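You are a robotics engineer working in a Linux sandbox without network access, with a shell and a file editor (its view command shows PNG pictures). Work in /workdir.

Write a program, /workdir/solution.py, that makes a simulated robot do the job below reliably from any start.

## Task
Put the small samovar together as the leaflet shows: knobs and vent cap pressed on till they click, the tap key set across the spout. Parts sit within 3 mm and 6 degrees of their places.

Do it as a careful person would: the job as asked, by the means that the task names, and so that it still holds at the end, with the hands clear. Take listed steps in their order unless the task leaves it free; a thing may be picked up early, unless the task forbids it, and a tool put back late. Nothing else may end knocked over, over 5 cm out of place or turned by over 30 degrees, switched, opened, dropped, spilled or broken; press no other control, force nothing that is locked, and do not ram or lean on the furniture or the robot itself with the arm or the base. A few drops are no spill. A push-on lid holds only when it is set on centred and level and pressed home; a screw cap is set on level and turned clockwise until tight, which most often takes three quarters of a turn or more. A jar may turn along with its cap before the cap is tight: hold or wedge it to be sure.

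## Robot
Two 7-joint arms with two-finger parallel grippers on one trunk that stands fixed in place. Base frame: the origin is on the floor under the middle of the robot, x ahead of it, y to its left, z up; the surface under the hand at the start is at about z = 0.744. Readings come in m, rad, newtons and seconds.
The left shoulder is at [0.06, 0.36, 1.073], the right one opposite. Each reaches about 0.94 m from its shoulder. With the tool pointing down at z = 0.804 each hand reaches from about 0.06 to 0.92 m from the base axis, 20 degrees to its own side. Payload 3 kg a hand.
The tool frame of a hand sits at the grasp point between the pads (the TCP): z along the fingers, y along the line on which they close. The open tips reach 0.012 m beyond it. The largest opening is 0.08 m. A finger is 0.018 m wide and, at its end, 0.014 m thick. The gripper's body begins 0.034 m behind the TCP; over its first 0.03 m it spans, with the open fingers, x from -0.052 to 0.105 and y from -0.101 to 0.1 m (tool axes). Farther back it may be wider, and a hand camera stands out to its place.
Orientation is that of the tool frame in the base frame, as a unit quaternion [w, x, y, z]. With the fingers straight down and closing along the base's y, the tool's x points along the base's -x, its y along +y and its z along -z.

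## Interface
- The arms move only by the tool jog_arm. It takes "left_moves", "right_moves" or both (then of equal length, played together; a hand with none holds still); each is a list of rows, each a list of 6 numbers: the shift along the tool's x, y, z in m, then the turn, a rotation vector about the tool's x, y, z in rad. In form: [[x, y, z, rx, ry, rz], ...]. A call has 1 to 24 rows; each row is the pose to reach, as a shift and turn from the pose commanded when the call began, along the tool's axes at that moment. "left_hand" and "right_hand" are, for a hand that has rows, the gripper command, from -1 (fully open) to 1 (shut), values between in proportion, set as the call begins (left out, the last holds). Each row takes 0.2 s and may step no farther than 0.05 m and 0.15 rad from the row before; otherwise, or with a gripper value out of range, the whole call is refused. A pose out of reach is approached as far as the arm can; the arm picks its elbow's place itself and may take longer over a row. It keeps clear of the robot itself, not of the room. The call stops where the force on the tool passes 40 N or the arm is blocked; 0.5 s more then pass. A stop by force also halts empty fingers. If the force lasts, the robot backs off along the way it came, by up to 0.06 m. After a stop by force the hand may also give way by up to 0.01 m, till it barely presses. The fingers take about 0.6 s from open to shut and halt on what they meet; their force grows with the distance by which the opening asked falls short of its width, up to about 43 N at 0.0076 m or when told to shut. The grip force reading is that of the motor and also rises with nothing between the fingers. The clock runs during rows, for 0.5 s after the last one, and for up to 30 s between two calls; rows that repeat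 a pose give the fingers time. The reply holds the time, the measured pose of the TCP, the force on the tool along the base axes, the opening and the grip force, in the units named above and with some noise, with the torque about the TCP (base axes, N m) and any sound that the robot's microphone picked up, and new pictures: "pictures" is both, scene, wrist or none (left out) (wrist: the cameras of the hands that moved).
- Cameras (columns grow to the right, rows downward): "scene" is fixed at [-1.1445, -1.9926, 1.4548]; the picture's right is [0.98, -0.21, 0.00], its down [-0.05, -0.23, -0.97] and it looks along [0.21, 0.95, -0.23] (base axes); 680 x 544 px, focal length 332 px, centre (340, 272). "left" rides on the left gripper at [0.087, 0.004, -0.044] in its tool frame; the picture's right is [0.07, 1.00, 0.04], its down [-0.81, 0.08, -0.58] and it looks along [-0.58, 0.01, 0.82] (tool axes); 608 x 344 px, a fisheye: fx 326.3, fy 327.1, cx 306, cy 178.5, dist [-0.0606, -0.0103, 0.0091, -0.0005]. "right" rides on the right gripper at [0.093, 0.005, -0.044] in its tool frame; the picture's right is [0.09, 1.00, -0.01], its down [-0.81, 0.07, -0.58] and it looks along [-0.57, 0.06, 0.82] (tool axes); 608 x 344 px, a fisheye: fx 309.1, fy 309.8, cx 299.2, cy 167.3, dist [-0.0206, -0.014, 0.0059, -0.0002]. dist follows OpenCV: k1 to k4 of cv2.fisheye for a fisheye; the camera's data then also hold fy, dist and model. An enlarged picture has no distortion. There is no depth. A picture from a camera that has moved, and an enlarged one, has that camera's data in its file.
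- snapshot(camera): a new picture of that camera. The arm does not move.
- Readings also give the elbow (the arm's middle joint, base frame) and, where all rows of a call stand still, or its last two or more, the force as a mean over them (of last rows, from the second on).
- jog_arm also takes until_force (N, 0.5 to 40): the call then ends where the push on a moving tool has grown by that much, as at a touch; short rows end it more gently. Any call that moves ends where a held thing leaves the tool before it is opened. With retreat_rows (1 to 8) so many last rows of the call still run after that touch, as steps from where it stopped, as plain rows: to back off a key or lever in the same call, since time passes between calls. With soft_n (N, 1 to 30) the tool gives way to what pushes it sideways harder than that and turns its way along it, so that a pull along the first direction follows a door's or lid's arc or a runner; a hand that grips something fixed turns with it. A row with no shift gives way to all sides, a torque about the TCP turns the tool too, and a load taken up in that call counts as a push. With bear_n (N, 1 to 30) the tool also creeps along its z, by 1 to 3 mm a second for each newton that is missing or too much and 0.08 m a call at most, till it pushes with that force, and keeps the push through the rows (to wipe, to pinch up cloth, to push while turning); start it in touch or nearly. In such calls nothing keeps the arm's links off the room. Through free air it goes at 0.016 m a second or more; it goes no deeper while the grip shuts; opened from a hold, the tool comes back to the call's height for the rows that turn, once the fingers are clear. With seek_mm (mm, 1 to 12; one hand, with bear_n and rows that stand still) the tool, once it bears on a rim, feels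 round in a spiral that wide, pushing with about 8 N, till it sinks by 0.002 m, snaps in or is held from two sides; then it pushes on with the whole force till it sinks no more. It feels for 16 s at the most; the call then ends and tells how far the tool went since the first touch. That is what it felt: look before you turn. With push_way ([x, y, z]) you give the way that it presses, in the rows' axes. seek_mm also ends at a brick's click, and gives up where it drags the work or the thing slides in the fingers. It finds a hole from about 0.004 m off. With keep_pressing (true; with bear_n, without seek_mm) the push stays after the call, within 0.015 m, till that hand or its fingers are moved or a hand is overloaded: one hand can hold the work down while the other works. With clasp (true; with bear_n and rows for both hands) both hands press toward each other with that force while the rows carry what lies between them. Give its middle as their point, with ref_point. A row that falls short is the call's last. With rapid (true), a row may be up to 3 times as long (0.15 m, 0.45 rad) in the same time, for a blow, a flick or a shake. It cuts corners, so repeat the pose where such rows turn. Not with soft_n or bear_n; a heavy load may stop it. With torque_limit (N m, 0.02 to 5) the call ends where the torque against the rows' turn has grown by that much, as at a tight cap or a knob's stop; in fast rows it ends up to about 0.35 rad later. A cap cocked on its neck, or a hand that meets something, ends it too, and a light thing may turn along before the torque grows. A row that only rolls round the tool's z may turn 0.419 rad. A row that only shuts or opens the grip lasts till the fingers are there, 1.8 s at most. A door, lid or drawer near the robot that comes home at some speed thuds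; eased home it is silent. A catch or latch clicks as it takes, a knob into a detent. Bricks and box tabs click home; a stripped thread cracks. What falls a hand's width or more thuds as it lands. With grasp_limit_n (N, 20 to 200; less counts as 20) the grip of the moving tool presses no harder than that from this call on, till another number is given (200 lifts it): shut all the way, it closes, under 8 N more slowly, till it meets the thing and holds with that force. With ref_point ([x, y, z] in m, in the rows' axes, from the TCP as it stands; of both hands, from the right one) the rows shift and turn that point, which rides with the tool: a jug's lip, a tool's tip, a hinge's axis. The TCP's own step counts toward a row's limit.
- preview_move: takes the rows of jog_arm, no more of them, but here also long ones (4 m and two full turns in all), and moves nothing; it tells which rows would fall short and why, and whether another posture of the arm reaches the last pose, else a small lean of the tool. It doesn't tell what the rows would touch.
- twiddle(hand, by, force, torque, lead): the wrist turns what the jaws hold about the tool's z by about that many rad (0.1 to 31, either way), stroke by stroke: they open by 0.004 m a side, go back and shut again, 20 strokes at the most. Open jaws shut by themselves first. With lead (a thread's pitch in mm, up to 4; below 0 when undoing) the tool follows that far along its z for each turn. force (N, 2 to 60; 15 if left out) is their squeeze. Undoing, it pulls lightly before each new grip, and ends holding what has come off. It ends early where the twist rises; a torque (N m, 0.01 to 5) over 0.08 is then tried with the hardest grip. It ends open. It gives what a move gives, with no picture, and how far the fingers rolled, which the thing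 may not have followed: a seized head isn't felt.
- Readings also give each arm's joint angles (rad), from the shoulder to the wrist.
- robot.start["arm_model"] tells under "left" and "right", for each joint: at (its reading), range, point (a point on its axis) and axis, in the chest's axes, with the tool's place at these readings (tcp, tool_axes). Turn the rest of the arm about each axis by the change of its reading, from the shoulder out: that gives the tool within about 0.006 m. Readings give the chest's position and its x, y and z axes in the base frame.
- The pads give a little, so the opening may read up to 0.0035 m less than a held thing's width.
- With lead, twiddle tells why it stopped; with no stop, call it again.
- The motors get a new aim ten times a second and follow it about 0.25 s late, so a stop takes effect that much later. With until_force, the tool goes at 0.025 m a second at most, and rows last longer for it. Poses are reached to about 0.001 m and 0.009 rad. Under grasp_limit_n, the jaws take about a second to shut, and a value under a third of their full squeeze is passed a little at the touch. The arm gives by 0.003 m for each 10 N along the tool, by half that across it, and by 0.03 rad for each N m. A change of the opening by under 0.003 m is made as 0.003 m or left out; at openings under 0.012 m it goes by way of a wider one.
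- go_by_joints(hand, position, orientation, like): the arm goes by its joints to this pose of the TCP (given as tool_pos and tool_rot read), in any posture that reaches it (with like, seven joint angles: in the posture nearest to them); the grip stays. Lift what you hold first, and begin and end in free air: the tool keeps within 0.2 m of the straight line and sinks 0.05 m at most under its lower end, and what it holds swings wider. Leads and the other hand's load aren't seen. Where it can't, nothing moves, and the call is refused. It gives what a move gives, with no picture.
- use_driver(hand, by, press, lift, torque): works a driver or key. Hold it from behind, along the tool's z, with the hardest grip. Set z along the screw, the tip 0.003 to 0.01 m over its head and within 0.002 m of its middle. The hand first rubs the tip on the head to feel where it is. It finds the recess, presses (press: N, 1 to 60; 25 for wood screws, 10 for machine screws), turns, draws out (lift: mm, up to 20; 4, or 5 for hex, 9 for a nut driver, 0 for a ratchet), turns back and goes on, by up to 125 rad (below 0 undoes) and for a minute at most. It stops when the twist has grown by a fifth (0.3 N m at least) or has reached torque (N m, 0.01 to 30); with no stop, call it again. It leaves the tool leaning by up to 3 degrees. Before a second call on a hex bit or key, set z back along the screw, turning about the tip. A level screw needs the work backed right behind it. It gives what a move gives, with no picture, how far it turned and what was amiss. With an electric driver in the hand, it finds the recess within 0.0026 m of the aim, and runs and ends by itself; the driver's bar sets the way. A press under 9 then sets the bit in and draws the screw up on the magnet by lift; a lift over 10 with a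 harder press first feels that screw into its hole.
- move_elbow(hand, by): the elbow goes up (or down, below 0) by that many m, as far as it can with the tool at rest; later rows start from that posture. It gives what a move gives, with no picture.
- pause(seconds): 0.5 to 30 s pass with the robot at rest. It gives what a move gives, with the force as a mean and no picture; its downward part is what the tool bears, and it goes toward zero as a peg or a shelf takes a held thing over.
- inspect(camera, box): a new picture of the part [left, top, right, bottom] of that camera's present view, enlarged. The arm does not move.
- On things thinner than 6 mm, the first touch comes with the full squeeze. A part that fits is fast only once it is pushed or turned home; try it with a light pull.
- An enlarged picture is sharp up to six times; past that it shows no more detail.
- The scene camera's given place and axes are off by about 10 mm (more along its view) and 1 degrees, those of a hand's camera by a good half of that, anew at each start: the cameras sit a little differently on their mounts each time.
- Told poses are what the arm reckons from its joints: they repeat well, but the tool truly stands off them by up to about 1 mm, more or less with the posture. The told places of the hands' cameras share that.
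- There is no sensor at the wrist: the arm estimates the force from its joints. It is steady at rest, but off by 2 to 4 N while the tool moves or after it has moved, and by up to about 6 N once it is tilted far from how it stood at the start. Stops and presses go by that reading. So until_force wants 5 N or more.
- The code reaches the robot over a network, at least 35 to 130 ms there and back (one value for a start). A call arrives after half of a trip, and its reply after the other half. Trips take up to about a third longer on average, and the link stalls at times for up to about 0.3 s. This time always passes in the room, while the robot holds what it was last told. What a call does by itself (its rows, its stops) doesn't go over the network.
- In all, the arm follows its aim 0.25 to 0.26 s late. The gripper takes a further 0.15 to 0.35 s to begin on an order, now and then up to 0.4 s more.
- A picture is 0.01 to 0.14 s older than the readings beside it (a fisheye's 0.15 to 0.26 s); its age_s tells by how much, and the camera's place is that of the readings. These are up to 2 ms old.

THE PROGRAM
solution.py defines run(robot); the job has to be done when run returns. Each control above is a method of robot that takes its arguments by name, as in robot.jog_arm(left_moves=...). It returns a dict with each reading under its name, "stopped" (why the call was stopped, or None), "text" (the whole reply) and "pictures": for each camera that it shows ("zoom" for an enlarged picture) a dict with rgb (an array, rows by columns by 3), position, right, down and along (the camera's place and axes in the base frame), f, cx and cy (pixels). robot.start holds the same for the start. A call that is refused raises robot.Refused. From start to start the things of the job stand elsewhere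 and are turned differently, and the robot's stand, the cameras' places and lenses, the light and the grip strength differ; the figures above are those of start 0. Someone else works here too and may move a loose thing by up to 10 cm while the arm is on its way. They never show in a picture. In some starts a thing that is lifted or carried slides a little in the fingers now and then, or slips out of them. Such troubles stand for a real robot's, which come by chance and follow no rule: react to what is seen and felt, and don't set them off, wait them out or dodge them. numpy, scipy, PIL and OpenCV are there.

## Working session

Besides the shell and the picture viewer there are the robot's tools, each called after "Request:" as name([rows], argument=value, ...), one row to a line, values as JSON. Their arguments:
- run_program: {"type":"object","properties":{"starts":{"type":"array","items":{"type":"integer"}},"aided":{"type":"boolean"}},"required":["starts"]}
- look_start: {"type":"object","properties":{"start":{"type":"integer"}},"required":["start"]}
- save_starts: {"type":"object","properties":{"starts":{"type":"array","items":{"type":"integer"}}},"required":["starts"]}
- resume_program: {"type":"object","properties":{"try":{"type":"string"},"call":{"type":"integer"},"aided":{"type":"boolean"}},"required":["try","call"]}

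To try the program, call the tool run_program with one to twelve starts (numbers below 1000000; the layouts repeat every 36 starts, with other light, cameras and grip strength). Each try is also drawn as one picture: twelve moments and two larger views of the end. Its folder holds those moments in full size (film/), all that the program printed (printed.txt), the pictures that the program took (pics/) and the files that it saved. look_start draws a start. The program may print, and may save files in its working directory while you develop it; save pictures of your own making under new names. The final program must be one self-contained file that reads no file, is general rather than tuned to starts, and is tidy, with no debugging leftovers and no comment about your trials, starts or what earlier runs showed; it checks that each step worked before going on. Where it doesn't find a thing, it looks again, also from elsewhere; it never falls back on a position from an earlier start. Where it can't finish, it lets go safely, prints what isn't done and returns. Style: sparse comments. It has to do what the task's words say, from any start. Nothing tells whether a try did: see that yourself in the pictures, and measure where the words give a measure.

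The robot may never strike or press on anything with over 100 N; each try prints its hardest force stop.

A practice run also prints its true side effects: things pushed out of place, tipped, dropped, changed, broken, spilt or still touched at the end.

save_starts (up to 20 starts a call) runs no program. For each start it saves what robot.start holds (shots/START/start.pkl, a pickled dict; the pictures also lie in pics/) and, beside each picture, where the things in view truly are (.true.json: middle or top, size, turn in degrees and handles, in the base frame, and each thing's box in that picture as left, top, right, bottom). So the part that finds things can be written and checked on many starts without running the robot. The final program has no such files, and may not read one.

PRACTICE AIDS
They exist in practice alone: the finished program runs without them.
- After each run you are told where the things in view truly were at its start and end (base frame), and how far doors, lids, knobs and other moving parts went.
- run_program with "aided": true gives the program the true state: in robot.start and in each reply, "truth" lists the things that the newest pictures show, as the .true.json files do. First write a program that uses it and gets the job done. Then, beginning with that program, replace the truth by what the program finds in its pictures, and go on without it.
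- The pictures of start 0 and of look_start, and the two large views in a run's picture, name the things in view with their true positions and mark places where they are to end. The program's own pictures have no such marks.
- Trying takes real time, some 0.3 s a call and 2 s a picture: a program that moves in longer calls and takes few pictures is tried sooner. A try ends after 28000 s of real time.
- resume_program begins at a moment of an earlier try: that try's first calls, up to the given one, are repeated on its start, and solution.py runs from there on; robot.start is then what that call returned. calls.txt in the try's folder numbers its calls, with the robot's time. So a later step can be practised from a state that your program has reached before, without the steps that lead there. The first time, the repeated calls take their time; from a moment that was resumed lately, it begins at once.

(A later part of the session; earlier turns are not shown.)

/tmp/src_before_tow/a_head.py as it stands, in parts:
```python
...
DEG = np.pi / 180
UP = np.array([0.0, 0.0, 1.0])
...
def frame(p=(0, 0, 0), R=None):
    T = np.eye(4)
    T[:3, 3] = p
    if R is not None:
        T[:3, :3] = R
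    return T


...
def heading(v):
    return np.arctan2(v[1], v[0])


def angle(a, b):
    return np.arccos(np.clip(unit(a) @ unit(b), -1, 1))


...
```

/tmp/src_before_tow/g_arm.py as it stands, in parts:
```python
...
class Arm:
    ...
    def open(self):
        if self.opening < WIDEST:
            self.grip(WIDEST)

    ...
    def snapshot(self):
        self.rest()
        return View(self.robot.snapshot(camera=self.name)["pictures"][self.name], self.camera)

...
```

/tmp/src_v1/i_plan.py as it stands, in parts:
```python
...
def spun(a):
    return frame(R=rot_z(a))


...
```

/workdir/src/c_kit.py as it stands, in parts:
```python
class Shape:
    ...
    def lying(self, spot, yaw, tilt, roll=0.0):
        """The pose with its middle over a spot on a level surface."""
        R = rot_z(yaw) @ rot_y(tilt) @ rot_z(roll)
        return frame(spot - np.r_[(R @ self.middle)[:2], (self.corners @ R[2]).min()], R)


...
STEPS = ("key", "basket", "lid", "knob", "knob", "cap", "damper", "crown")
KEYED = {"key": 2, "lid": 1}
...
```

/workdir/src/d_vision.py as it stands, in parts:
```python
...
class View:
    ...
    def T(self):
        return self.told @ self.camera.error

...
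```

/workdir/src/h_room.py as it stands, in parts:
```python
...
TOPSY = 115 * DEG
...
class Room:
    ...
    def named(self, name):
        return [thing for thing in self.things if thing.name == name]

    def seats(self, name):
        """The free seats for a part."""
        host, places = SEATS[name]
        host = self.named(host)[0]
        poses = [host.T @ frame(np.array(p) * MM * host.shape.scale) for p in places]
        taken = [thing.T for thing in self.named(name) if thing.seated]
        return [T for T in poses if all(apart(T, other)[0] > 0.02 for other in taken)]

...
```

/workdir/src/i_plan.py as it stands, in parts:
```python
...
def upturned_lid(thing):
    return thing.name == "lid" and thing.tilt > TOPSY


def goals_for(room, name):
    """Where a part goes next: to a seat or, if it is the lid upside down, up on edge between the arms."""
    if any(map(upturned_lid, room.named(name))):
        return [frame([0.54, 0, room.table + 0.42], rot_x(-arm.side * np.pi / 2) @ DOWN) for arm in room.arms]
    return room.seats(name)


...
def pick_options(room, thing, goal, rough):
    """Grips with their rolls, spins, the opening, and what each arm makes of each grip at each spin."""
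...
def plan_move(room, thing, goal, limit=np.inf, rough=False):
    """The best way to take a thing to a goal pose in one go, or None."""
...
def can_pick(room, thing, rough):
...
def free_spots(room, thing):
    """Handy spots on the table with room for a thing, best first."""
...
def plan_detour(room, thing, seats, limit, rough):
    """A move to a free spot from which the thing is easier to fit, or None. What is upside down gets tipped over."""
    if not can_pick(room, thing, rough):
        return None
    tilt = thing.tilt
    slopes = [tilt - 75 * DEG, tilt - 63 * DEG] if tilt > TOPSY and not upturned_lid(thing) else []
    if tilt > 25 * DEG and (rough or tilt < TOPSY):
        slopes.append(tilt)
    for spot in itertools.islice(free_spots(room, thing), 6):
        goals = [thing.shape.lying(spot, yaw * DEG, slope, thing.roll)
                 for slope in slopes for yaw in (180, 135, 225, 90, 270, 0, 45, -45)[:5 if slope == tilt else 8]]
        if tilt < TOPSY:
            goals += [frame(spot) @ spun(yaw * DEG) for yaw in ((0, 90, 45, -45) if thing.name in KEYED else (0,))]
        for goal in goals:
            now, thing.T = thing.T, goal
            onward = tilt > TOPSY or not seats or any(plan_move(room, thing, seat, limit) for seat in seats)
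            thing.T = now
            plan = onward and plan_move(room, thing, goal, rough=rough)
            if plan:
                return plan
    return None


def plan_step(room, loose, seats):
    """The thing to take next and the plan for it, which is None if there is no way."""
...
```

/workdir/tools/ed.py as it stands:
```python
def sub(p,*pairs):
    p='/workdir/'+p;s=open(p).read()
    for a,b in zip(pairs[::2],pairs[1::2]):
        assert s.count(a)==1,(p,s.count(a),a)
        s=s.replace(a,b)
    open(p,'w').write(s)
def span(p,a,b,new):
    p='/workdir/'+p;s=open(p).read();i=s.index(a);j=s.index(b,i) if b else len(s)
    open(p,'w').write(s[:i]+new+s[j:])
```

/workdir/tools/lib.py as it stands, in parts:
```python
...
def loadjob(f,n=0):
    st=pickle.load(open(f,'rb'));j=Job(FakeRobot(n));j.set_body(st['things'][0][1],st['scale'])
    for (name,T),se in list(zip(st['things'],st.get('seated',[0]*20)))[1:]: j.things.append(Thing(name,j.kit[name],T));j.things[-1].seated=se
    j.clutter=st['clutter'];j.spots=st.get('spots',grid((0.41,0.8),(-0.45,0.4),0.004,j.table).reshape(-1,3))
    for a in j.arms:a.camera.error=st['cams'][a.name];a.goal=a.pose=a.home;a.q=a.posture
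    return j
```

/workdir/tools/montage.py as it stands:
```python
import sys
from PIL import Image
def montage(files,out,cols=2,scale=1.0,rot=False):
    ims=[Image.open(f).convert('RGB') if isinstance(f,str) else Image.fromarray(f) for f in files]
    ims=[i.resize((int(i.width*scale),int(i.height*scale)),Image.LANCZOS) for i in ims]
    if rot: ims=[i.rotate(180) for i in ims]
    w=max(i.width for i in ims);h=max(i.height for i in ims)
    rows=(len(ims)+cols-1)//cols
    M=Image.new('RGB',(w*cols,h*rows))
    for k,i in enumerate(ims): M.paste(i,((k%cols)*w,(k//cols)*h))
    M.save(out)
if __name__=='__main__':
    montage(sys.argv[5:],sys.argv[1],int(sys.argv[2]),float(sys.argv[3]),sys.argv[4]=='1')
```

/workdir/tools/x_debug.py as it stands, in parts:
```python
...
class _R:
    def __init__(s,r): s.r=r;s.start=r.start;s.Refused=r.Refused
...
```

```bash
cd /workdir && cat tools/x_debug.py tools/x_drop.py tools/t26.py tools/t37.py tools/build.py
```

```text
import pickle as _pk, time as _tm, traceback as _tb
from PIL import Image as _Im
np.set_printoptions(precision=4,suppress=True,linewidth=200)
_L=open('log.txt','w');_S=dict(n=0,job=None,truth=None,call=0,t=0)
def log(*a): print('[%d %.0fs]'%(_S['call'],_S['t']),*a,file=_L,flush=True)
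def _d(A,B):
    return 'd=%s r=%s'%(np.round((B[:3,3]-A[:3,3])*1000,1),np.round(rotvec(B[:3,:3]@A[:3,:3].T)/DEG,1))
class _R:
    def __init__(s,r): s.r=r;s.start=r.start;s.Refused=r.Refused
    def __getattr__(s,n):
        def f(**k):
            r=getattr(s.r,n)(**k);_S['call']+=1;_S['t']=r.get('time_s',_S['t'])
            extra=[l for l in r['text'].splitlines() if not l.startswith(('left_','right_','time_s','chest','truth','stops so far')) and 'joints allow a turn' not in l]
            extra=[l.split('; the commanded')[0].replace('the force on the tool changed by as much as was asked','TOUCH').replace(' hand out of reach, approached as far as the arm can','SHORT') for l in extra]
            if n not in('snapshot','inspect') and (extra or n=='go_by_joints' or 'bear_n' in k or k.get('until_force',12)!=12 or 'grasp_limit_n' in k):
                h=k.get('hand','left' if 'left_moves' in k else 'right')
                log('   ',n[:3],h[0],' '.join('%s=%s'%(a[:5],b) for a,b in k.items() if a in('until_force','bear_n','seek_mm','grasp_limit_n','soft_n')),r[h+'_tool_pos'],'F',r[h+'_force'],'w',r[h+'_grip_width'],r[h+'_gripper_force'],' | '.join(extra)[:200])
            return r
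        return f
_loc=locate
def locate(shape,guesses,views,radius,doubt,level=True,axes=np.eye(3),others=(),**k):
    T,s=_loc(shape,guesses,views,radius,doubt,level,axes,others,**k)
    who=_tb.extract_stack()[-2].name
    if who not in('identify','sighting','fitted'):
        name=[n for n,x in _S['job'].kit.items() if x.lathes[0] is shape.lathes[0]][0];v=views[0];_S['n']+=1
        log('  fit%03d'%_S['n'],who,name,'sup %.2f'%s,_d(guesses[0],T))
        im=v.rgb.copy();t=Trace(shape,T,v,others)
        for q,o in zip(t.uv,t.weight):cv2.circle(im,tuple(np.round(q*16).astype(int)),14,(0,255,0) if o==1 else (0,200,255),-1,cv2.LINE_AA,4)
        _Im.fromarray(im).save('fit%03d.jpg'%_S['n'],quality=90)
    return T,s
_pm=plan_step
def plan_step(room,loose,seats):
    t=_tm.process_time();thing,p=_pm(room,loose,seats)
    if seats or not p:log('  plan',thing.name,thing.middle,'->',p and p.goal[:3,3],p and p.rough,p and '%s cost %.1f lean %.0f/%.0f'%(p.arm.name,p.cost,angle((thing.T@p.grip)[:3,2],-UP)/DEG,angle((p.goal@p.grip)[:3,2],-UP)/DEG),'%.1fs'%(_tm.process_time()-t))
    return thing,p
def _wrap(cls,n,show=lambda s,r:''):
    f=getattr(cls,n)
    def g(s,*a,**k):
        try:r=f(s,*a,**k)
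        except Failed as e: log(n,'FAILED',e);raise
        if show(s,r) is not None:log(n,*[x for x in a if isinstance(x,str)],show(s,r))
        return r
    setattr(cls,n,g)
def _state(s,name):
    _pk.dump(dict(things=[(t.name,t.T) for t in s.things],seated=[t.seated for t in s.things],scale=s.body.shape.scale,cams={a.name:a.camera.error for a in s.arms},clutter=s.clutter,spots=s.spots),open(name,'wb'))
def _stock(s,r):
    _state(s,'state.pkl' if not _S.get('st') else 'state%d.pkl'%_S['call']);_S['st']=1
    return ' '.join('%s %.2f'%(t.name,t.score) for t in s.things)
_press=Job.press
def press(s,arm,target):
    log('  press short %.1f'%((arm.pose-target)[2,3]/MM));r=_press(s,arm,target);log('  pressed',r,_d(target,arm.pose),arm.force);return r
Job.press=press
_wrap(Job,'tow_body');_wrap(Job,'hand_over');_wrap(Job,'swivel');_wrap(Job,'follow_body',lambda s,r:'%s lid %s'%(r,[round(heading((inv(s.body.T)@t.T)[:,0])/DEG,1) for t in s.named('lid')]));_wrap(Job,'search_seats',lambda s,r:r);_wrap(Job,'fit');_wrap(Job,'take_stock',_stock);_wrap(Job,'identify',lambda s,r:r and '%s %.2f %s tilt %.0f'%(r.name,r.score,r.middle,angle(r.T[:3,2],UP)/DEG))
_init=Job.__init__
def _i(s,r):_init(s,r);_S['job']=s
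Job.__init__=_i
_asm=Job.assemble
def _a(s):
    try:_asm(s)
    except Failed: raise
    except Exception: log(_tb.format_exc());print('CRASH');raise
Job.assemble=_a
_run=run
def run(robot):
    try:_run(_R(robot))
    except Exception: log(_tb.format_exc());print('CRASH',_tb.format_exc().splitlines()[-1])
    if _S['job'] and _S['job'].body:_state(_S['job'],'end.pkl')
    import resource;log('maxrss',resource.getrusage(0).ru_maxrss//1000,'cpu %.0f'%_tm.process_time())
import random as _rn
_D=dict(left=None,todo=None)
_grasp=Job.grasp
def _g(s,thing,plan):
    if _D['todo'] is None:
        _D['r']=_rn.Random(int(s.table*1e6));_D['todo']=_D['r'].sample(DROPS,NDROP)
    _grasp(s,thing,plan)
    _D['left']=None
    if thing.name in _D['todo']:
        _D['todo'].remove(thing.name);_D['left']=_D['r'].randint(*WHEN);_D['arm']=plan.arm;log('INJECT',thing.name,_D['left'])
Job.grasp=_g
_ga=_R.__getattr__
def _jog(s,**k):
    f=_ga(s,'jog_arm');a=_D.get('arm')
    if _D['left'] is None or a.name+'_moves' not in k: return f(**k)
    m=a.name+'_moves';n=len(k[m])
    if 'until_force' in k or a.name+'_hand' in k: _D['left']=0
    if _D['left']>n: _D['left']-=n;return f(**k)
    if _D['left']: f(**{**k,m:k[m][:_D['left']]})
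    _D['left']=None
    f(**{m:[[0]*6]*2,a.name+'_hand':max(-1,1-2*(a.width+0.008)/0.08)})
    r=f(**{m:[[0]*6]*2,a.name+'_hand':1});r['stopped']='the held thing left the tool';log('DROPPED',r[a.name+'_tool_pos']);return r
_R.jog_arm=_jog
DROPS=['basket','lid','crown','damper','cap'];NDROP=3;WHEN=(4,34)
from lib import *
rng=np.random.default_rng(int(sys.argv[1]))
for f in sys.argv[2:]:
  for name in PARTS:
    for tilt,roll in RESTS[name]:
        if name not in os.environ.get('N',name) or tilt==0 or roll<0 or (name,tilt)==('knob',90):continue
        j=loadjob(f'/workdir/runs/{f}/state.pkl');out=[];t0=time.time()
        for n in STEPS[:STEPS.index(name)]:
            t=[t for t in j.named(n) if not t.seated][0];t.T=j.seats(n)[0];t.seated=True
        j.things=[t for t in j.things if t not in j.named(name)[1:]]
        t=j.named(name)[0];t.T=t.shape.lying(t.spot,rng.uniform(0,6.28),tilt*DEG,roll*DEG)
        for k in range(5):
            t,p=plan_step(j,[t],goals_for(j,name))
            if not p:out.append('NOPLAN %s'%t.middle[:2]);break
            det=j.on_table(p.goal)
            out.append('%s %s %.0f %.0f/%.0f>%.0f'%('ROUGH' if p.rough else 'det' if det else '',p.arm.name[0],p.cost,angle((t.T@p.grip)[:3,2],-UP)/DEG,angle((p.goal@p.grip)[:3,2],-UP)/DEG,angle(p.goal[:3,2],UP)/DEG))
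            was=t.tilt;t.T=p.goal
            if not det:break
            if was>TOPSY and t.tilt<TOPSY:t.T=t.shape.lying(t.spot,heading(t.T[:,2]),0 if name=='damper' else [r for r,_ in RESTS[name] if 80<r<95][0]*DEG)
        print(f[-6:],name,tilt,'%.0fs'%(time.time()-t0),'; '.join(out),flush=True)
from lib import *
for d,X in (('027_start45',(0.629,0.166)),('027_start46',(0.696,0.107)),('027_start49',(0.784,0.1))):
    j=loadjob(f'../runs/{d}/end.pkl');j.things=[t for t in j.things if t.name!='damper']
    j.clutter=j.clutter[(norm(j.clutter[:,:2]-X)>0.075)]
    t=Thing('lid',j.kit['lid'],j.kit['lid'].lying(np.r_[X,j.table],0,np.pi));j.things.append(t)
    t0=time.time();p=plan_step(j,[t],goals_for(j,'lid'))[1];print(p and (p.arm.name,p.cost,p.goal[:3,3],p.rough),time.time()-t0)
    for a in j.arms: print((rot_x(-a.side * np.pi / 2) @ DOWN @ rot_z(-a.side * np.pi / 2))[:,0])
j=loadjob('../runs/027_start50/end.pkl');t=j.named('damper')[0]
p=plan_step(j,[t],j.seats('damper'))[1];print(p.arm.name,p.cost,p.rough,angle(p.goal[:3,2],UP)/DEG,angle((t.T@p.grip)[:3,2],-UP)/DEG,angle((p.goal@p.grip)[:3,2],-UP)/DEG)
t.T=t.shape.lying(t.spot,1,50*DEG)
p=plan_step(j,[t],j.seats('damper'))[1];print(p.arm.name,p.cost,p.rough,p.goal[:3,3],angle((t.T@p.grip)[:3,2],-UP)/DEG,angle((p.goal@p.grip)[:3,2],-UP)/DEG)
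import sys,glob
src=''.join(open(f).read() for f in sorted(glob.glob('/workdir/src/*.py')))
for extra in sys.argv[1:]: src+='\n'+open('/workdir/tools/'+extra).read()
open('/workdir/solution.py','w').write(src.rstrip()+'\n')
compile(src,'solution.py','exec')
print(len(src.splitlines()),'lines')
```

```bash
cd /workdir/tools && python - <<'EOF'
from ed import *
span('src/i_plan.py','    tilt = thing.tilt\n    slopes','def plan_step','''    tilt, yaws = thing.tilt, np.array([180, 135, 225, 90, 270, 0, 45, -45]) * DEG
    tips = (75, 63) if tilt > TOPSY and not upturned_lid(thing) else ()
    for spot in itertools.islice(free_spots(room, thing), 6):
        tipped = [thing.shape.lying(spot, yaw, tilt - tip * DEG, thing.roll) for tip in tips for yaw in yaws]
        goals = tipped + [thing.shape.lying(spot, yaw, tilt, thing.roll) for yaw in yaws[:5] if tilt > 25 * DEG]
        if tilt < TOPSY:
            goals += [frame(spot) @ spun(yaw * DEG) for yaw in ((0, 90, 45, -45) if thing.name in KEYED else (0,))]
        for k, goal in enumerate(goals):
            now, thing.T = thing.T, goal
            onward = k < len(tipped) or not seats or any(plan_move(room, thing, T, limit) for T in tipped or seats)
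            thing.T = now
            plan = onward and plan_move(room, thing, goal, rough=rough)
            if plan:
                return plan
    return None


''')
sub('tools/x_debug.py','    def __init__(s,r): s.r=r;s.start=r.start;s.Refused=r.Refused','''    def __init__(s,r):
        s.r=r;s.start=r.start;s.Refused=r.Refused
        for n in('left','right'):
            if n not in r.start.setdefault('pictures',{}): r.start['pictures'][n]=r.snapshot(camera=n)['pictures'][n]''')
EOF
cat ed.py; cd /workdir; sed -n 150,185p src/i_plan.py; python tools/build.py x_debug.py; cd tools; OMP_NUM_THREADS=1 N=damper python t26.py 1 027_start50 027_start47 027_start43
```

```text
def sub(p,*pairs):
    p='/workdir/'+p;s=open(p).read()
    for a,b in zip(pairs[::2],pairs[1::2]):
        assert s.count(a)==1,(p,s.count(a),a)
        s=s.replace(a,b)
    open(p,'w').write(s)
def span(p,a,b,new):
    p='/workdir/'+p;s=open(p).read();i=s.index(a);j=s.index(b,i) if b else len(s)
    open(p,'w').write(s[:i]+new+s[j:])
def rehearse(room, thing, plan, obstacles):
    """The added costs of getting to the thing and of carrying it on."""
    picking, placing = pick_poses(room, thing, plan), place_poses(room, thing, plan.goal, plan.grip)
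    there = way_to(room, plan.arm, picking, plan.opening, obstacles)
    if not there:
        return np.inf, 0
    load = carry(inv(plan.grip), thing.shape.cloud)
    for k, start in enumerate((picking[-1], backed(picking[-1]))):
        on = (roomy(obstacles, placing, plan.opening) and roomy(obstacles, (picking[-1], start), plan.opening)
              and room.route(plan.arm, start, there.end, placing, thing.size("width"), obstacles, load))
        if on:
            return 1.5 * (there.swing is not None), 1.5 * (on.swing is not None) + k
    return 0, np.inf


def can_pick(room, thing, rough):
    holds, rolls, first, opening, cost = pick_options(room, thing, thing.T, rough)
    plans = [Plan(room.arms[a], first[i] @ holds[h], rolls[h], None, opening, rough, cost[a, h, i])
             for a, h, i in np.argwhere(np.isfinite(cost))]
    obstacles = room.obstacles(thing)
    return any(way_to(room, plan.arm, pick_poses(room, thing, plan), opening, obstacles)
               for plan in sorted(plans, key=lambda plan: plan.cost)[::len(plans) // 50 + 1])


def free_spots(room, thing):
    """Handy spots on the table with room for a thing, best first."""
    clear = cKDTree(room.obstacles(thing).points[:, :2]).query(room.spots[:, :2])[0] - thing.shape.radius
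    merit = 3 * np.minimum(clear, 0.09) - norm((room.spots[:, :2] - (0.52, 0)) * (1, 0.4))
    merit[clear < 0.015] = -np.inf
    merit -= 0.15 * norm(room.spots - thing.middle)
    while np.isfinite(merit.max(initial=-np.inf)):
        spot = room.spots[merit.argmax()]
        merit[norm(room.spots - spot) < 0.1] = -np.inf
        yield spot


2248 lines
tart50 damper 50 4s  r 1 25/25>0
tart50 damper 129.5 13s det r 3 25/25>129; det r 5 15/48>66;  l 0 0/0>0
tart47 damper 50 3s  r 2 25/25>0
tart47 damper 129.5 36s ROUGH r 0 0/0>129; ROUGH r 0 0/0>129; det r 6 50/50>129; det r 6 50/25>54;  r 0 0/0>0
tart43 damper 50 2s  l 1 25/25>0
tart43 damper 129.5 1s det l 6 50/25>54;  l 0 0/0>0
```

```bash
cd /workdir/tools; cat > t38.py <<'EOF'
from lib import *
rng=np.random.default_rng(1)
j=loadjob('/workdir/runs/027_start47/state.pkl');name='damper'
for n in STEPS[:STEPS.index(name)]:
    t=[t for t in j.named(n) if not t.seated][0];t.T=j.seats(n)[0];t.seated=True
t=j.named(name)[0]
spot=next(free_spots(j,t));print(spot)
for yaw in range(0,360,30):
    t.T=t.shape.lying(spot,yaw*DEG,129.5*DEG)
    holds, rolls, first, opening, cost = pick_options(j,t,t.T,False)
    leans=[round(angle((t.T@h)[:3,2],-UP)/DEG) for h in holds]
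    print(yaw,round(t.roll,2),can_pick(j,t,False),sorted(set(l for l,c in zip(leans,cost.min((0,2))) if np.isfinite(c))), sorted(set(leans)))
EOF
OMP_NUM_THREADS=1 python t38.py
```

```text
[ 0.496  -0.072   0.7456]
0 0.0 True [0, 5, 10, 15, 20, 25, 30, 46, 50, 51] [0, 5, 10, 15, 20, 25, 30, 35, 40, 45, 46, 50, 51]
30 0.0 True [0, 5, 10, 15, 20, 25, 30, 35, 45, 46, 50, 51] [0, 5, 10, 15, 20, 25, 30, 35, 40, 45, 46, 50, 51]
60 0.0 True [0, 5, 10, 15, 20, 25, 30, 35, 40, 45, 46] [0, 5, 10, 15, 20, 25, 30, 35, 40, 45, 46, 50, 51]
90 0.0 True [0, 5, 10, 45, 46, 50, 51] [0, 5, 10, 15, 20, 25, 30, 35, 40, 45, 46, 50, 51]
120 0.0 True [0, 5] [0, 5, 10, 15, 20, 25, 30, 35, 40, 45, 46, 50, 51]
150 0.0 True [0, 5, 10, 15, 20, 25, 30, 35, 40, 50] [0, 5, 10, 15, 20, 25, 30, 35, 40, 45, 46, 50, 51]
180 0.0 True [0, 5, 10, 15, 20, 25, 30, 50] [0, 5, 10, 15, 20, 25, 30, 35, 40, 45, 46, 50, 51]
210 0.0 True [0, 5, 10, 15, 20, 25, 30, 35, 45, 50] [0, 5, 10, 15, 20, 25, 30, 35, 40, 45, 46, 50, 51]
240 0.0 True [0, 5, 10, 15, 20, 25, 30, 35, 40, 45] [0, 5, 10, 15, 20, 25, 30, 35, 40, 45, 46, 50, 51]
270 0.0 True [0, 5, 10, 45, 50] [0, 5, 10, 15, 20, 25, 30, 35, 40, 45, 46, 50, 51]
300 0.0 True [0, 5] [0, 5, 10, 15, 20, 25, 30, 35, 40, 45, 46, 50, 51]
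330 0.0 True [0, 5, 10, 15, 20, 25, 30, 35, 40, 46, 50, 51] [0, 5, 10, 15, 20, 25, 30, 35, 40, 45, 46, 50, 51]
```

```bash
cd /workdir/tools; cat > t38.py <<'EOF'
from lib import *
rng=np.random.default_rng(1)
j=loadjob('/workdir/runs/027_start47/state.pkl');name='damper'
for n in STEPS[:STEPS.index(name)]:
    t=[t for t in j.named(n) if not t.seated][0];t.T=j.seats(n)[0];t.seated=True
t=j.named(name)[0]
spot=next(free_spots(j,t));print(spot,j.body.T[:3,3])
for yaw in range(0,360,30):
    t.T=t.shape.lying(spot,yaw*DEG,129.5*DEG);t0=time.time()
    t,p=plan_step(j,[t],goals_for(j,name))
    print(yaw,'%s %s %.0f %.0f/%.0f>%.0f'%('ROUGH' if p.rough else 'det',p.arm.name[0],p.cost,angle((t.T@p.grip)[:3,2],-UP)/DEG,angle((p.goal@p.grip)[:3,2],-UP)/DEG,angle(p.goal[:3,2],UP)/DEG),p.goal[:3,3],round(heading(p.goal[:,2])/DEG),'%.0fs'%(time.time()-t0),flush=True)
EOF
OMP_NUM_THREADS=1 python t38.py
```

```text
[ 0.496  -0.072   0.7456] [ 0.6825 -0.0826  0.7456]
0 det l 1 10/10>129 [ 0.5056 -0.072   0.7645] 180 5s
30 det l 1 10/10>129 [ 0.5056 -0.072   0.7645] 180 6s
60 det l 2 15/15>129 [ 0.5056 -0.072   0.7645] 180 6s
90 det l 5 5/5>129 [ 0.5056 -0.072   0.7645] 180 7s
120 det l 6 0/0>129 [ 0.5056 -0.072   0.7645] 180 6s
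150 det r 4 50/25>54 [ 0.4888 -0.0792  0.7553] 45 2s
180 det l 7 50/25>54 [ 0.4888 -0.0648  0.7553] -45 2s
210 det l 3 25/50>54 [ 0.4859 -0.072   0.7553] 0 2s
240 det l 4 25/50>54 [ 0.4859 -0.072   0.7553] 0 3s
270 det r 6 50/25>54 [ 0.4888 -0.0792  0.7553] 45 2s
300 det r 6 0/0>129 [ 0.5056 -0.072   0.7645] 180 6s
330 det r 1 15/15>129 [ 0.5056 -0.072   0.7645] 180 5s
```

```bash
cd /workdir; for s in 45 46 49; do echo == $s; grep -n "INJECT\|DROPPED\|^\[[0-9]* [0-9]*s\] fit " runs/027_start$s/log.txt | head -12 | cut -c1-140; done; sed -n 138,144p runs/027_start46/calls.txt | cut -c1-150
```

```text
== 45
20:[110 241s] fit key 
30:[136 291s] fit basket 
33:[144 314s] fit FAILED it is no longer where it was
45:[186 398s] INJECT lid 34
46:[191 409s] DROPPED [0.7577, 0.0571, 0.9837]
47:[192 410s] fit FAILED it is not in the fingers
54:[322 847s] fit FAILED it is not to be seen
61:[415 1124s] fit FAILED it is not to be seen
68:[478 1259s] fit FAILED it is not to be seen
77:[584 1574s] fit FAILED it is not to be seen
85:[673 1835s] fit FAILED it is not to be seen
93:[773 2105s] fit FAILED it is not to be seen
== 46
20:[102 217s] fit key 
30:[125 265s] fit basket 
35:[132 280s] INJECT lid 22
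37:[136 289s] DROPPED [0.6795, -0.0056, 0.9602]
38:[137 290s] fit FAILED it is not in the fingers
46:[243 578s] fit FAILED it is not to be seen
54:[344 905s] fit FAILED it is not to be seen
64:[460 1312s] fit FAILED it is not to be seen
71:[538 1507s] fit FAILED it is not to be seen
78:[618 1743s] fit FAILED it is not to be seen
85:[723 2096s] fit FAILED it is not to be seen
93:[793 2264s] fit FAILED it is not to be seen
== 49
22:[109 236s] fit key 
31:[131 270s] fit basket 
36:[142 300s] INJECT lid 18
37:[146 307s] DROPPED [0.7373, 0.0156, 0.9447]
38:[147 308s] fit FAILED it is not in the fingers
46:[218 468s] fit FAILED it is not to be seen
55:[300 690s] fit FAILED it is not to be seen
65:[404 997s] fit FAILED it is not to be seen
74:[468 1128s] fit FAILED it is not to be seen
83:[555 1382s] fit FAILED it is not to be seen
93:[659 1694s] fit FAILED it is not to be seen
102:[739 1877s] fit FAILED it is not to be seen
138 292.9 s jog_arm
139 294.4 s jog_arm
140 295.5 s pause
141 295.7 s inspect
142 303.2 s jog_arm
143 304.8 s jog_arm
144 307.2 s jog_arm
```

Request:
resume_program(try="027_start46", call=141, aided=true)

```text
start 46: the program ran to its end; ended at 305 s after 5 calls; force stops 0; side effects: none; picture: runs/029_start46/film.png
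truly, at the start (base frame, m): trefoil tap key middle [0.676, -0.258, 0.763], turned 20.0 degrees; charcoal basket middle [0.639, 0.096, 0.766], turned -91.0 degrees; samovar lid ring middle [0.712, 0.259, 0.751], turned -144.0 degrees; chimney damper middle [0.504, -0.081, 0.749], turned -78.0 degrees; pierced crown middle [0.802, -0.337, 0.766], turned -90.0 degrees; black lid knob middle [0.591, 0.053, 0.746], turned 113.0 degrees; black lid knob middle [0.755, 0.076, 0.746], turned -172.0 degrees; copper vent cap middle [0.473, -0.004, 0.744], turned 148.0 degrees; small samovar leaflet middle [0.942, 0.273, 0.869], turned -92.0 degrees; samovar body middle [0.645, -0.09, 0.839], turned -139.0 degrees
truly, at the end (base frame, m): trefoil tap key middle [0.596, -0.033, 0.834], turned -139.0 degrees; charcoal basket middle [0.667, -0.115, 0.922], turned -110.0 degrees; samovar lid ring middle [0.696, 0.107, 0.751], turned 126.0 degrees; chimney damper middle [0.504, -0.081, 0.749], turned -78.0 degrees; pierced crown middle [0.802, -0.337, 0.766], turned -90.0 degrees; black lid knob middle [0.591, 0.053, 0.746], turned 113.0 degrees; black lid knob middle [0.78, 0.021, 0.746], turned -70.0 degrees; copper vent cap middle [0.473, -0.004, 0.744], turned 148.0 degrees
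CRASH
Stopped: row 1 steps farther than a row can; nothing moved. Not done: key, basket, lid, knob, knob, cap, damper, crown.
```

```bash
cd /workdir; cat runs/029_start46/log.txt | cut -c1-160 | tail -30; sed -n 1,143p src/f_kin.py
```

```text
  File "solution.py", line 2239, in _a
    try:_asm(s)
        ~~~~^^^
  File "solution.py", line 1750, in assemble
    self.look_round()
    ~~~~~~~~~~~~~~~^^
  File "solution.py", line 1786, in look_round
    overview = self.measure_body(offset)
  File "solution.py", line 1251, in measure_body
    overview = self.overview(offset)
  File "solution.py", line 1212, in overview
    self.park(arm)
    ~~~~~~~~~^^^^^
  File "solution.py", line 1192, in park
    if self.go(arm, arm.home, slacks=(1, 0, -2), within=20 * MM):
       ~~~~~~~^^^^^^^^^^^^^^^^^^^^^^^^^^^^^^^^^^^^^^^^^^^^^^^^^^
  File "solution.py", line 1174, in go
    stop = arm.run(thinned(route.path))
  File "solution.py", line 873, in run
    reply = self.robot.jog_arm(**options)
  File "solution.py", line 2192, in f
    r=getattr(s.r,n)(**k);_S['call']+=1;_S['t']=r.get('time_s',_S['t'])
           ~~~~~~~~~~~~^^
Refused: row 1 steps farther than a row can; nothing moved

[2 305s] maxrss 113 cpu 0
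# ---------------------------------------------------------------- arms

CROSSING = slice(8, 31)


class Chain:
    """An arm's kinematics, for many postures at once."""

    def __init__(self, model, chest):
        self.points = carry(chest, model["point"])
        self.axes = unit(np.array(model["axis"])) @ chest[:3, :3].T
        self.tool = chest @ frame(model["tcp"], rot(rotvec(np.array(model["tool_axes"]).T)))
        self.zero = np.array(model["at"])
        self.low, self.high = np.array(model["range"]).T
        self.shoulder = self.points[0]
        self.side = np.sign(self.shoulder[1])
        self.skews = [np.cross(np.eye(3), axis) for axis in self.axes]

    def forward(self, q):
        """Tool poses, and the joints' points and axes."""
        R, p = np.tile(np.eye(3), (len(q), 1, 1)), np.zeros((len(q), 3))
        P, A = np.empty((2, len(q), 7, 3))
        for j, K in enumerate(self.skews):
            P[:, j], A[:, j] = R @ self.points[j] + p, R @ self.axes[j]
            t = (q[:, j] - self.zero[j])[:, None, None]
            R = R @ (np.eye(3) + np.sin(t) * K + (1 - np.cos(t)) * (K @ K))
            p = P[:, j] - R @ self.points[j]
        T = np.tile(np.eye(4), (len(q), 1, 1))
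        T[:, :3, :3], T[:, :3, 3] = R, p
        return T @ self.tool, P, A

    def follow(self, q, paths):
        """The joint angles along each path of poses, and how much room they keep (rad)."""
        q = np.array(np.broadcast_to(q, (len(paths), 7)))
        track, room = [], []
        for goal in paths.swapaxes(0, 1):
            before = q
            for _ in range(3):
                T, P, A = self.forward(q)
                E = goal[:, :3, :3] @ T[:, :3, :3].swapaxes(1, 2)
                twist = (E - E.swapaxes(1, 2))[:, [2, 0, 1], [1, 2, 0]] / 2
                miss = np.c_[goal[:, :3, 3] - T[:, :3, 3], twist]
                J = np.concatenate([np.cross(A, T[:, None, :3, 3] - P), A], 2)
                step = J @ np.linalg.solve(J.swapaxes(1, 2) @ J + 1e-5 * np.eye(6), miss[..., None])
                q = q + np.clip(step[..., 0], -0.4, 0.4)
            limits = np.minimum(q - self.low, self.high - q).min(1)
            lost = (norm(miss) > 0.004) | (np.abs(q - before).max(1) > 0.7)
            room.append(np.where(lost, -1, np.minimum(limits, q[:, 3] - STRAIGHT_ELBOW)))
            track.append(q)
        return np.stack(track, 1), np.stack(room, 1)

    def swung(self, q, by):
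        """The posture with the same tool pose and the elbow swung round the line to the wrist."""
        T = self.forward(q[None])[0]
        for _ in range(8):
            _, P, A = (x[0] for x in self.forward(q[None]))
            free = np.linalg.svd(np.c_[np.cross(A, T[0, :3, 3] - P), A].T)[2][-1]
            round_line = np.cross(unit(P[5] - P[0]), P[3] - P[0])
            rate = free[:3] @ np.cross(A[:3], P[3] - P[:3]) @ round_line / (round_line @ round_line)
            q = self.follow(q + free * np.clip(by / 8 / rate, -0.4, 0.4), T[None])[0][0, 0]
        return q

    def spheres(self, q):
        """Centres and radii of spheres that cover the links."""
        T, P, A = self.forward(q)
        wrist, elbow, bulge = P[:, 5], P[:, 3], -self.side * A[:, 5]
        back = A[:, 4] * np.sign(((elbow - wrist) * A[:, 4]).sum(1))[:, None]
        balls = [(T[:, :3, 3] - d * T[:, :3, 2], 0.047) for d in (0.135, 0.16, 0.19, 0.22, 0.245)]
        balls += [(wrist + d * bulge, 0.057) for d in (-0.01, 0.025, 0.055, 0.08)]
        balls += [((wrist + balls[3][0]) / 2, 0.05)]
        balls += [(wrist + d * back + 0.08 * bulge, 0.038) for d in (0.06, 0.1, 0.14)]
        balls += [(wrist + 0.18 * back + 0.04 * bulge, 0.055)]
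        balls += [(wrist + d * back, 0.062) for d in (0.22, 0.27, 0.32)]
        balls += [(elbow + d * A[:, 3], 0.07) for d in (-0.05, 0.05)]
        balls += [(elbow + t * (P[:, 0] - elbow), 0.1) for t in (0.4, 0.7, 1)]
        return np.stack([c for c, _ in balls], 1), np.array([r for _, r in balls])

    def stance(self, T):
        """Poses as position, lean and a heading that doesn't wrap within the wrist's range."""
        z = T[..., :3, 2]
        lean = unit(np.cross(-UP, z)) * np.arccos(np.clip(-z[..., 2:], -1, 1))
        x = Rotation.from_rotvec(-lean).apply(-T[..., :3, 0])
        middle = heading((T[..., :3, 3] - 0.2 * z - self.shoulder).T) - self.side * np.pi / 4
        turn = middle + wrap(heading(x.T) - middle)
        return np.concatenate([T[..., :3, 3], lean, turn[..., None]], -1)

    def paths(self, start, goals, height, draw_in=0.0):
        """Paths that rise, cross over at a height (or one for each step) and come down."""
        b = self.stance(goals)
        a = np.broadcast_to(self.stance(start), b.shape)
        tops = []
        for end, z in zip((a, b), np.atleast_1d(height)[[0, -1]]):
            top = end.copy()
            top[:, 2] = np.maximum(top[:, 2], z)
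            inward = unit(self.shoulder[:2] - top[:, :2])
            top[:, :2] += inward * draw_in * (top[:, 2:3] - end[:, 2:3])
            tops.append(top)
        s = np.concatenate([np.linspace(a, tops[0], 8, endpoint=False, axis=1),
                            np.linspace(tops[0], tops[1], 22, endpoint=False, axis=1),
                            np.linspace(tops[1], b, 9, axis=1)], 1)
        if np.ndim(height):
            s[:, CROSSING, 2] = height
        flat = s.reshape(-1, 7)
        T = np.tile(np.eye(4), (len(flat), 1, 1))
        turned = Rotation.from_rotvec(flat[:, 3:6]) * Rotation.from_rotvec(flat[:, 6:] * UP)
        T[:, :3, :3], T[:, :3, 3] = turned.as_matrix() @ DOWN, flat[:, :3]
        return T.reshape(len(b), -1, 4, 4)


def hand_boxes(opening):
    """Boxes that cover the hand, margins included, as (centre, half size) in the tool frame."""
    y = opening / MM / 2
    fingers = [(-9.5, 9.5, y, y + 15, -7, 10.5), (-7.5, 7.5, y, y + 15, -7, 12.5),
               (-11, 11, y + 4, y + 22, -20, -6), (-12, 12, y + 10, y + 28, -34, -18)]
    boxes = fingers + [(a, b, -d, -c, e, f) for a, b, c, d, e, f in fingers] + [
        (-20, 20, -106, 106, -60, -32.5), (-25, 25, -107, 107, -140, -45),
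        (-36, 36, -95, 95, -140, -75), (-55, -25, -20, 20, -90, -44),
        (68, 112, -20, 20, -90, -42), (25, 75, -10, 10, -105, -66)]
    boxes = np.array(boxes).reshape(-1, 3, 2) * MM
    return boxes.mean(2), (boxes[..., 1] - boxes[..., 0]) / 2


def hand_corners(opening):
    centre, half = hand_boxes(opening)
    signs = np.array([(a, b, c) for a in (-1, 1) for b in (-1, 1) for c in (-1, 1)])
    return centre[:, None] + half[:, None] * signs


FINGERTIPS = hand_corners(0)[:2].reshape(-1, 3)


class Fingers:
    """The fingers, as something that hides a held part from the camera."""

    def __init__(self, opening):
        self.centre, self.half = (boxes[:8] for boxes in hand_boxes(opening))

    def hides(self, X, eye):
        ray = (eye - X)[:, None] + 1e-12
        a, b = ((self.centre + s * self.half - X[:, None]) / ray for s in (-1, 1))
        return (np.maximum(a, b).min(2) > np.minimum(a, b).max(2).clip(0)).any(1)
```

```bash
cd /workdir/tools && python - <<'EOF'
from ed import *
sub('tools/x_debug.py','''        for n in('left','right'):
            if n not in r.start.setdefault('pictures',{}): r.start['pictures'][n]=r.snapshot(camera=n)['pictures'][n]''','''        if r.start['time_s']>1:
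            for n in('left','right'):
                w,x,y,z=r.start[n+'_tool_rot'];R=Rotation.from_quat([x,y,z,w]).as_matrix();up=max(0,1.15-r.start[n+'_tool_pos'][2])
                r.jog_arm(**{n+'_moves':[list(R.T@UP*up*k/12)+[0,0,0] for k in range(1,13)],n+'_hand':-1})
            for n,sd in(('left',1),('right',-1)):
                q=np.array(r.start['arm_model'][n]['at'])
                a=r.go_by_joints(hand=n,position=[0.39,0.4*sd,1.15],orientation=[0,0,1,0],like=[0,-0.7,0,2.5,0,1.36,0])
            s.start={**r.start,**r.pause(seconds=1),'pictures':{n:r.snapshot(camera=n)['pictures'][n] for n in('left','right')}}''')
EOF
cd ..; python tools/build.py x_debug.py; python - <<'EOF'
import pickle,glob
for f in sorted(glob.glob('/workdir/shots/*/start.pkl'))[:12]:
    s=pickle.load(open(f,'rb'));print(f[-14:],s['left_tool_rot'],s['right_tool_rot'],s['arm_model']['left']['tool_axes'],s['left_tool_pos'],s['right_tool_pos'])
EOF
```

```text
2254 lines
ts/0/start.pkl [0.0, 0.0, 1.0, 0.0] [0.0, 0.0, 1.0, 0.0] [[-1.0, -0.0002, -0.0006], [-0.0002, 1.0, 0.0007], [0.0006, 0.0007, -1.0]] [0.6418, 0.0254, 1.0862] [0.3947, -0.3557, 1.1573]
ts/1/start.pkl [0.0, 0.001, 1.0, 0.0] [0.0, 0.0, 1.0, 0.0] [[-1.0, 0.0015, 0.0003], [0.0015, 1.0, 0.0001], [-0.0003, 0.0001, -1.0]] [0.5664, 0.1988, 1.1085] [0.6399, -0.2495, 1.1114]
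s/10/start.pkl [0.0, 0.0, 1.0, 0.0] [-0.001, 0.0, 1.0, 0.0] [[-1.0, 0.0, 0.0006], [0.0, 1.0, -0.0001], [-0.0006, -0.0001, -1.0]] [0.5109, 0.1447, 1.1402] [0.4803, -0.2429, 1.0863]
s/11/start.pkl [-0.001, 0.001, 1.0, 0.0] [0.0, 0.001, 1.0, 0.0] [[-1.0, 0.0006, 0.0015], [0.0006, 1.0, 0.0004], [-0.0015, 0.0004, -1.0]] [0.439, 0.2698, 1.0901] [0.5892, -0.1987, 1.1564]
ts/2/start.pkl [0.0, 0.0, 1.0, 0.0] [0.001, 0.001, 1.0, 0.001] [[-1.0, -0.0006, -0.0005], [-0.0006, 1.0, 0.0004], [0.0005, 0.0004, -1.0]] [0.5648, 0.1135, 1.1312] [0.4985, -0.2357, 1.0865]
ts/3/start.pkl [0.0, -0.001, 1.0, -0.001] [0.0, 0.0, 1.0, 0.0] [[-1.0, -0.0021, 0.0005], [-0.0021, 1.0, -0.001], [-0.0005, -0.001, -1.0]] [0.4522, 0.2752, 1.127] [0.5024, -0.1981, 1.0631]
s/36/start.pkl [0.0, 0.001, 1.0, 0.0] [-0.001, 0.001, 1.0, 0.0] [[-1.0, 0.0015, 0.0], [0.0015, 1.0, 0.0005], [0.0, 0.0005, -1.0]] [0.6136, -0.012, 1.1071] [0.3955, -0.3908, 1.1443]
s/37/start.pkl [0.0, 0.001, 1.0, 0.0] [0.0, 0.001, 1.0, 0.0] [[-1.0, 0.0006, 0.0001], [0.0006, 1.0, 0.0003], [-0.0001, 0.0003, -1.0]] [0.5944, 0.1567, 1.1678] [0.5267, -0.2217, 1.1612]
s/38/start.pkl [0.0, -0.001, 1.0, 0.0] [0.0, 0.0, 1.0, 0.0] [[-1.0, -0.0009, -0.0004], [-0.0009, 1.0, 0.0009], [0.0003, 0.0009, -1.0]] [0.6614, 0.1438, 1.158] [0.4934, -0.3182, 1.1297]
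s/39/start.pkl [0.0, 0.0, 1.0, 0.0] [0.0, 0.001, 1.0, 0.0] [[-1.0, 0.0004, 0.0004], [0.0004, 1.0, 0.0002], [-0.0004, 0.0002, -1.0]] [0.6265, 0.2903, 1.0566] [0.5102, -0.1725, 1.1628]
ts/4/start.pkl [-0.001, 0.0, 1.0, 0.0] [0.0, 0.001, 1.0, 0.0] [[-1.0, 0.0002, 0.0011], [0.0002, 1.0, 0.0003], [-0.0011, 0.0003, -1.0]] [0.5139, 0.2339, 1.0836] [0.6633, -0.16, 1.0994]
s/40/start.pkl [0.0, 0.0, 1.0, 0.0] [0.0, -0.001, 1.0, 0.0] [[-1.0, -0.0001, -0.0007], [-0.0001, 1.0, -0.0001], [0.0007, -0.0001, -1.0]] [0.5593, 0.36, 1.0465] [0.6577, -0.1911, 1.1044]
```

Request:
resume_program(try="027_start46", call=141, aided=true)

```text
start 46: the program ran to its end; ended at 655 s after 146 calls; force stops 0; side effects: none; picture: runs/030_start46/film.png
truly, at the start (base frame, m): trefoil tap key middle [0.676, -0.258, 0.763], turned 20.0 degrees; charcoal basket middle [0.639, 0.096, 0.766], turned -91.0 degrees; samovar lid ring middle [0.712, 0.259, 0.751], turned -144.0 degrees; chimney damper middle [0.504, -0.081, 0.749], turned -78.0 degrees; pierced crown middle [0.802, -0.337, 0.766], turned -90.0 degrees; black lid knob middle [0.591, 0.053, 0.746], turned 113.0 degrees; black lid knob middle [0.755, 0.076, 0.746], turned -172.0 degrees; copper vent cap middle [0.473, -0.004, 0.744], turned 148.0 degrees; small samovar leaflet middle [0.942, 0.273, 0.869], turned -92.0 degrees; samovar body middle [0.645, -0.09, 0.839], turned -139.0 degrees
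truly, at the end (base frame, m): trefoil tap key middle [0.596, -0.033, 0.834], turned -139.0 degrees; charcoal basket middle [0.667, -0.115, 0.922], turned -110.0 degrees; samovar lid ring middle [0.695, 0.108, 0.751], turned 127.0 degrees; chimney damper middle [0.504, -0.081, 0.749], turned -78.0 degrees; pierced crown middle [0.802, -0.337, 0.766], turned -90.0 degrees; black lid knob middle [0.591, 0.053, 0.746], turned 113.0 degrees; black lid knob middle [0.78, 0.021, 0.746], turned -70.0 degrees; copper vent cap middle [0.473, -0.004, 0.744], turned 148.0 degrees
key: it is not to be seen
basket: it is not to be seen
lid: it is not seen in the fingers
CRASH
Stopped: row 1 steps farther than a row can; nothing moved. Not done: lid, knob, knob, cap, damper, crown.
```

```bash
cd /workdir; grep -v "go_ \|None None" runs/030_start46/log.txt | sed 's/F \[[^]]*\]//' | cut -c1-170 | grep -v "~~~\|\^\^\^" | tail -52; ls runs/030_start46 runs/030_start46/film
```

```text
[112 589s]   fit003 pick lid sup 0.75 d=[-0.1  0.   0. ] r=[-0. -0. -0.]
[112 589s] identify lid 0.73 [0.6961 0.107  0.752 ] tilt 180
[115 595s]     jog r grasp=45 [0.6591, 0.1169, 0.7561]  w 0.0462 37.6 
[123 616s]   fit004 hand_over lid sup 0.39 d=[-2.2 -8.9  3.4] r=[2.2 0.  0.7]
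[123 616s] hand_over FAILED it is not seen in the fingers
[123 616s] fit FAILED it is not seen in the fingers
[130 635s]     jog r until=7 [0.6591, 0.1171, 0.7562]  w 0.0462 37.2 
[134 638s] identify lid 0.74 [0.6952 0.1078 0.752 ] tilt 180
[135 641s]     jog r  [0.6362, 0.0992, 0.8525]  w 0.0563 0.1 rightSHORT: row 3 (row 3: the arm would meet the other arm; short by 0.013 m and 0.0 rad)
[135 641s] Traceback (most recent call last):
  File "solution.py", line 1802, in persist
    return step(name, attempt > 0)
  File "solution.py", line 2225, in g
    try:r=f(s,*a,**k)
  File "solution.py", line 1893, in fit
    self.hand_over(plan.arm, plan.goal)
  File "solution.py", line 2225, in g
    try:r=f(s,*a,**k)
  File "solution.py", line 2069, in hand_over
    raise Lost("it is not seen in the fingers")
<run_path>.Lost: it is not seen in the fingers

During handling of the above exception, another exception occurred:

Traceback (most recent call last):
  File "solution.py", line 2245, in _a
    try:_asm(s)
  File "solution.py", line 1754, in assemble
    self.persist(self.fit, name)
  File "solution.py", line 1807, in persist
    self.search(name, attempt % 3)
  File "solution.py", line 1831, in search
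    overview = self.overview((0, 0.04, -0.04)[variant] + aside)
  File "solution.py", line 1211, in overview
    self.make_way(arm)
  File "solution.py", line 1202, in make_way
    self.park(self.arms[arm is self.arms[0]])
  File "solution.py", line 1192, in park
    if self.go(arm, arm.home, slacks=(1, 0, -2), within=20 * MM):
  File "solution.py", line 1174, in go
    stop = arm.run(thinned(route.path))
  File "solution.py", line 873, in run
    reply = self.robot.jog_arm(**options)
  File "solution.py", line 2198, in f
    r=getattr(s.r,n)(**k);_S['call']+=1;_S['t']=r.get('time_s',_S['t'])
Refused: row 1 steps farther than a row can; nothing moved

[138 655s] maxrss 420 cpu 61
runs/030_start46:
calls.txt
end.pkl
film
film.png
fit001.jpg
fit002.jpg
fit003.jpg
fit004.jpg
log.txt
pics
printed.txt
solution.py
state.pkl
state101.pkl

runs/030_start46/film:
00_296s.png
01_312s.png
02_348s.png
03_367s.png
04_387s.png
05_434s.png
06_460s.png
07_515s.png
08_542s.png
09_571s.png
10_635s.png
11_655s.png
```

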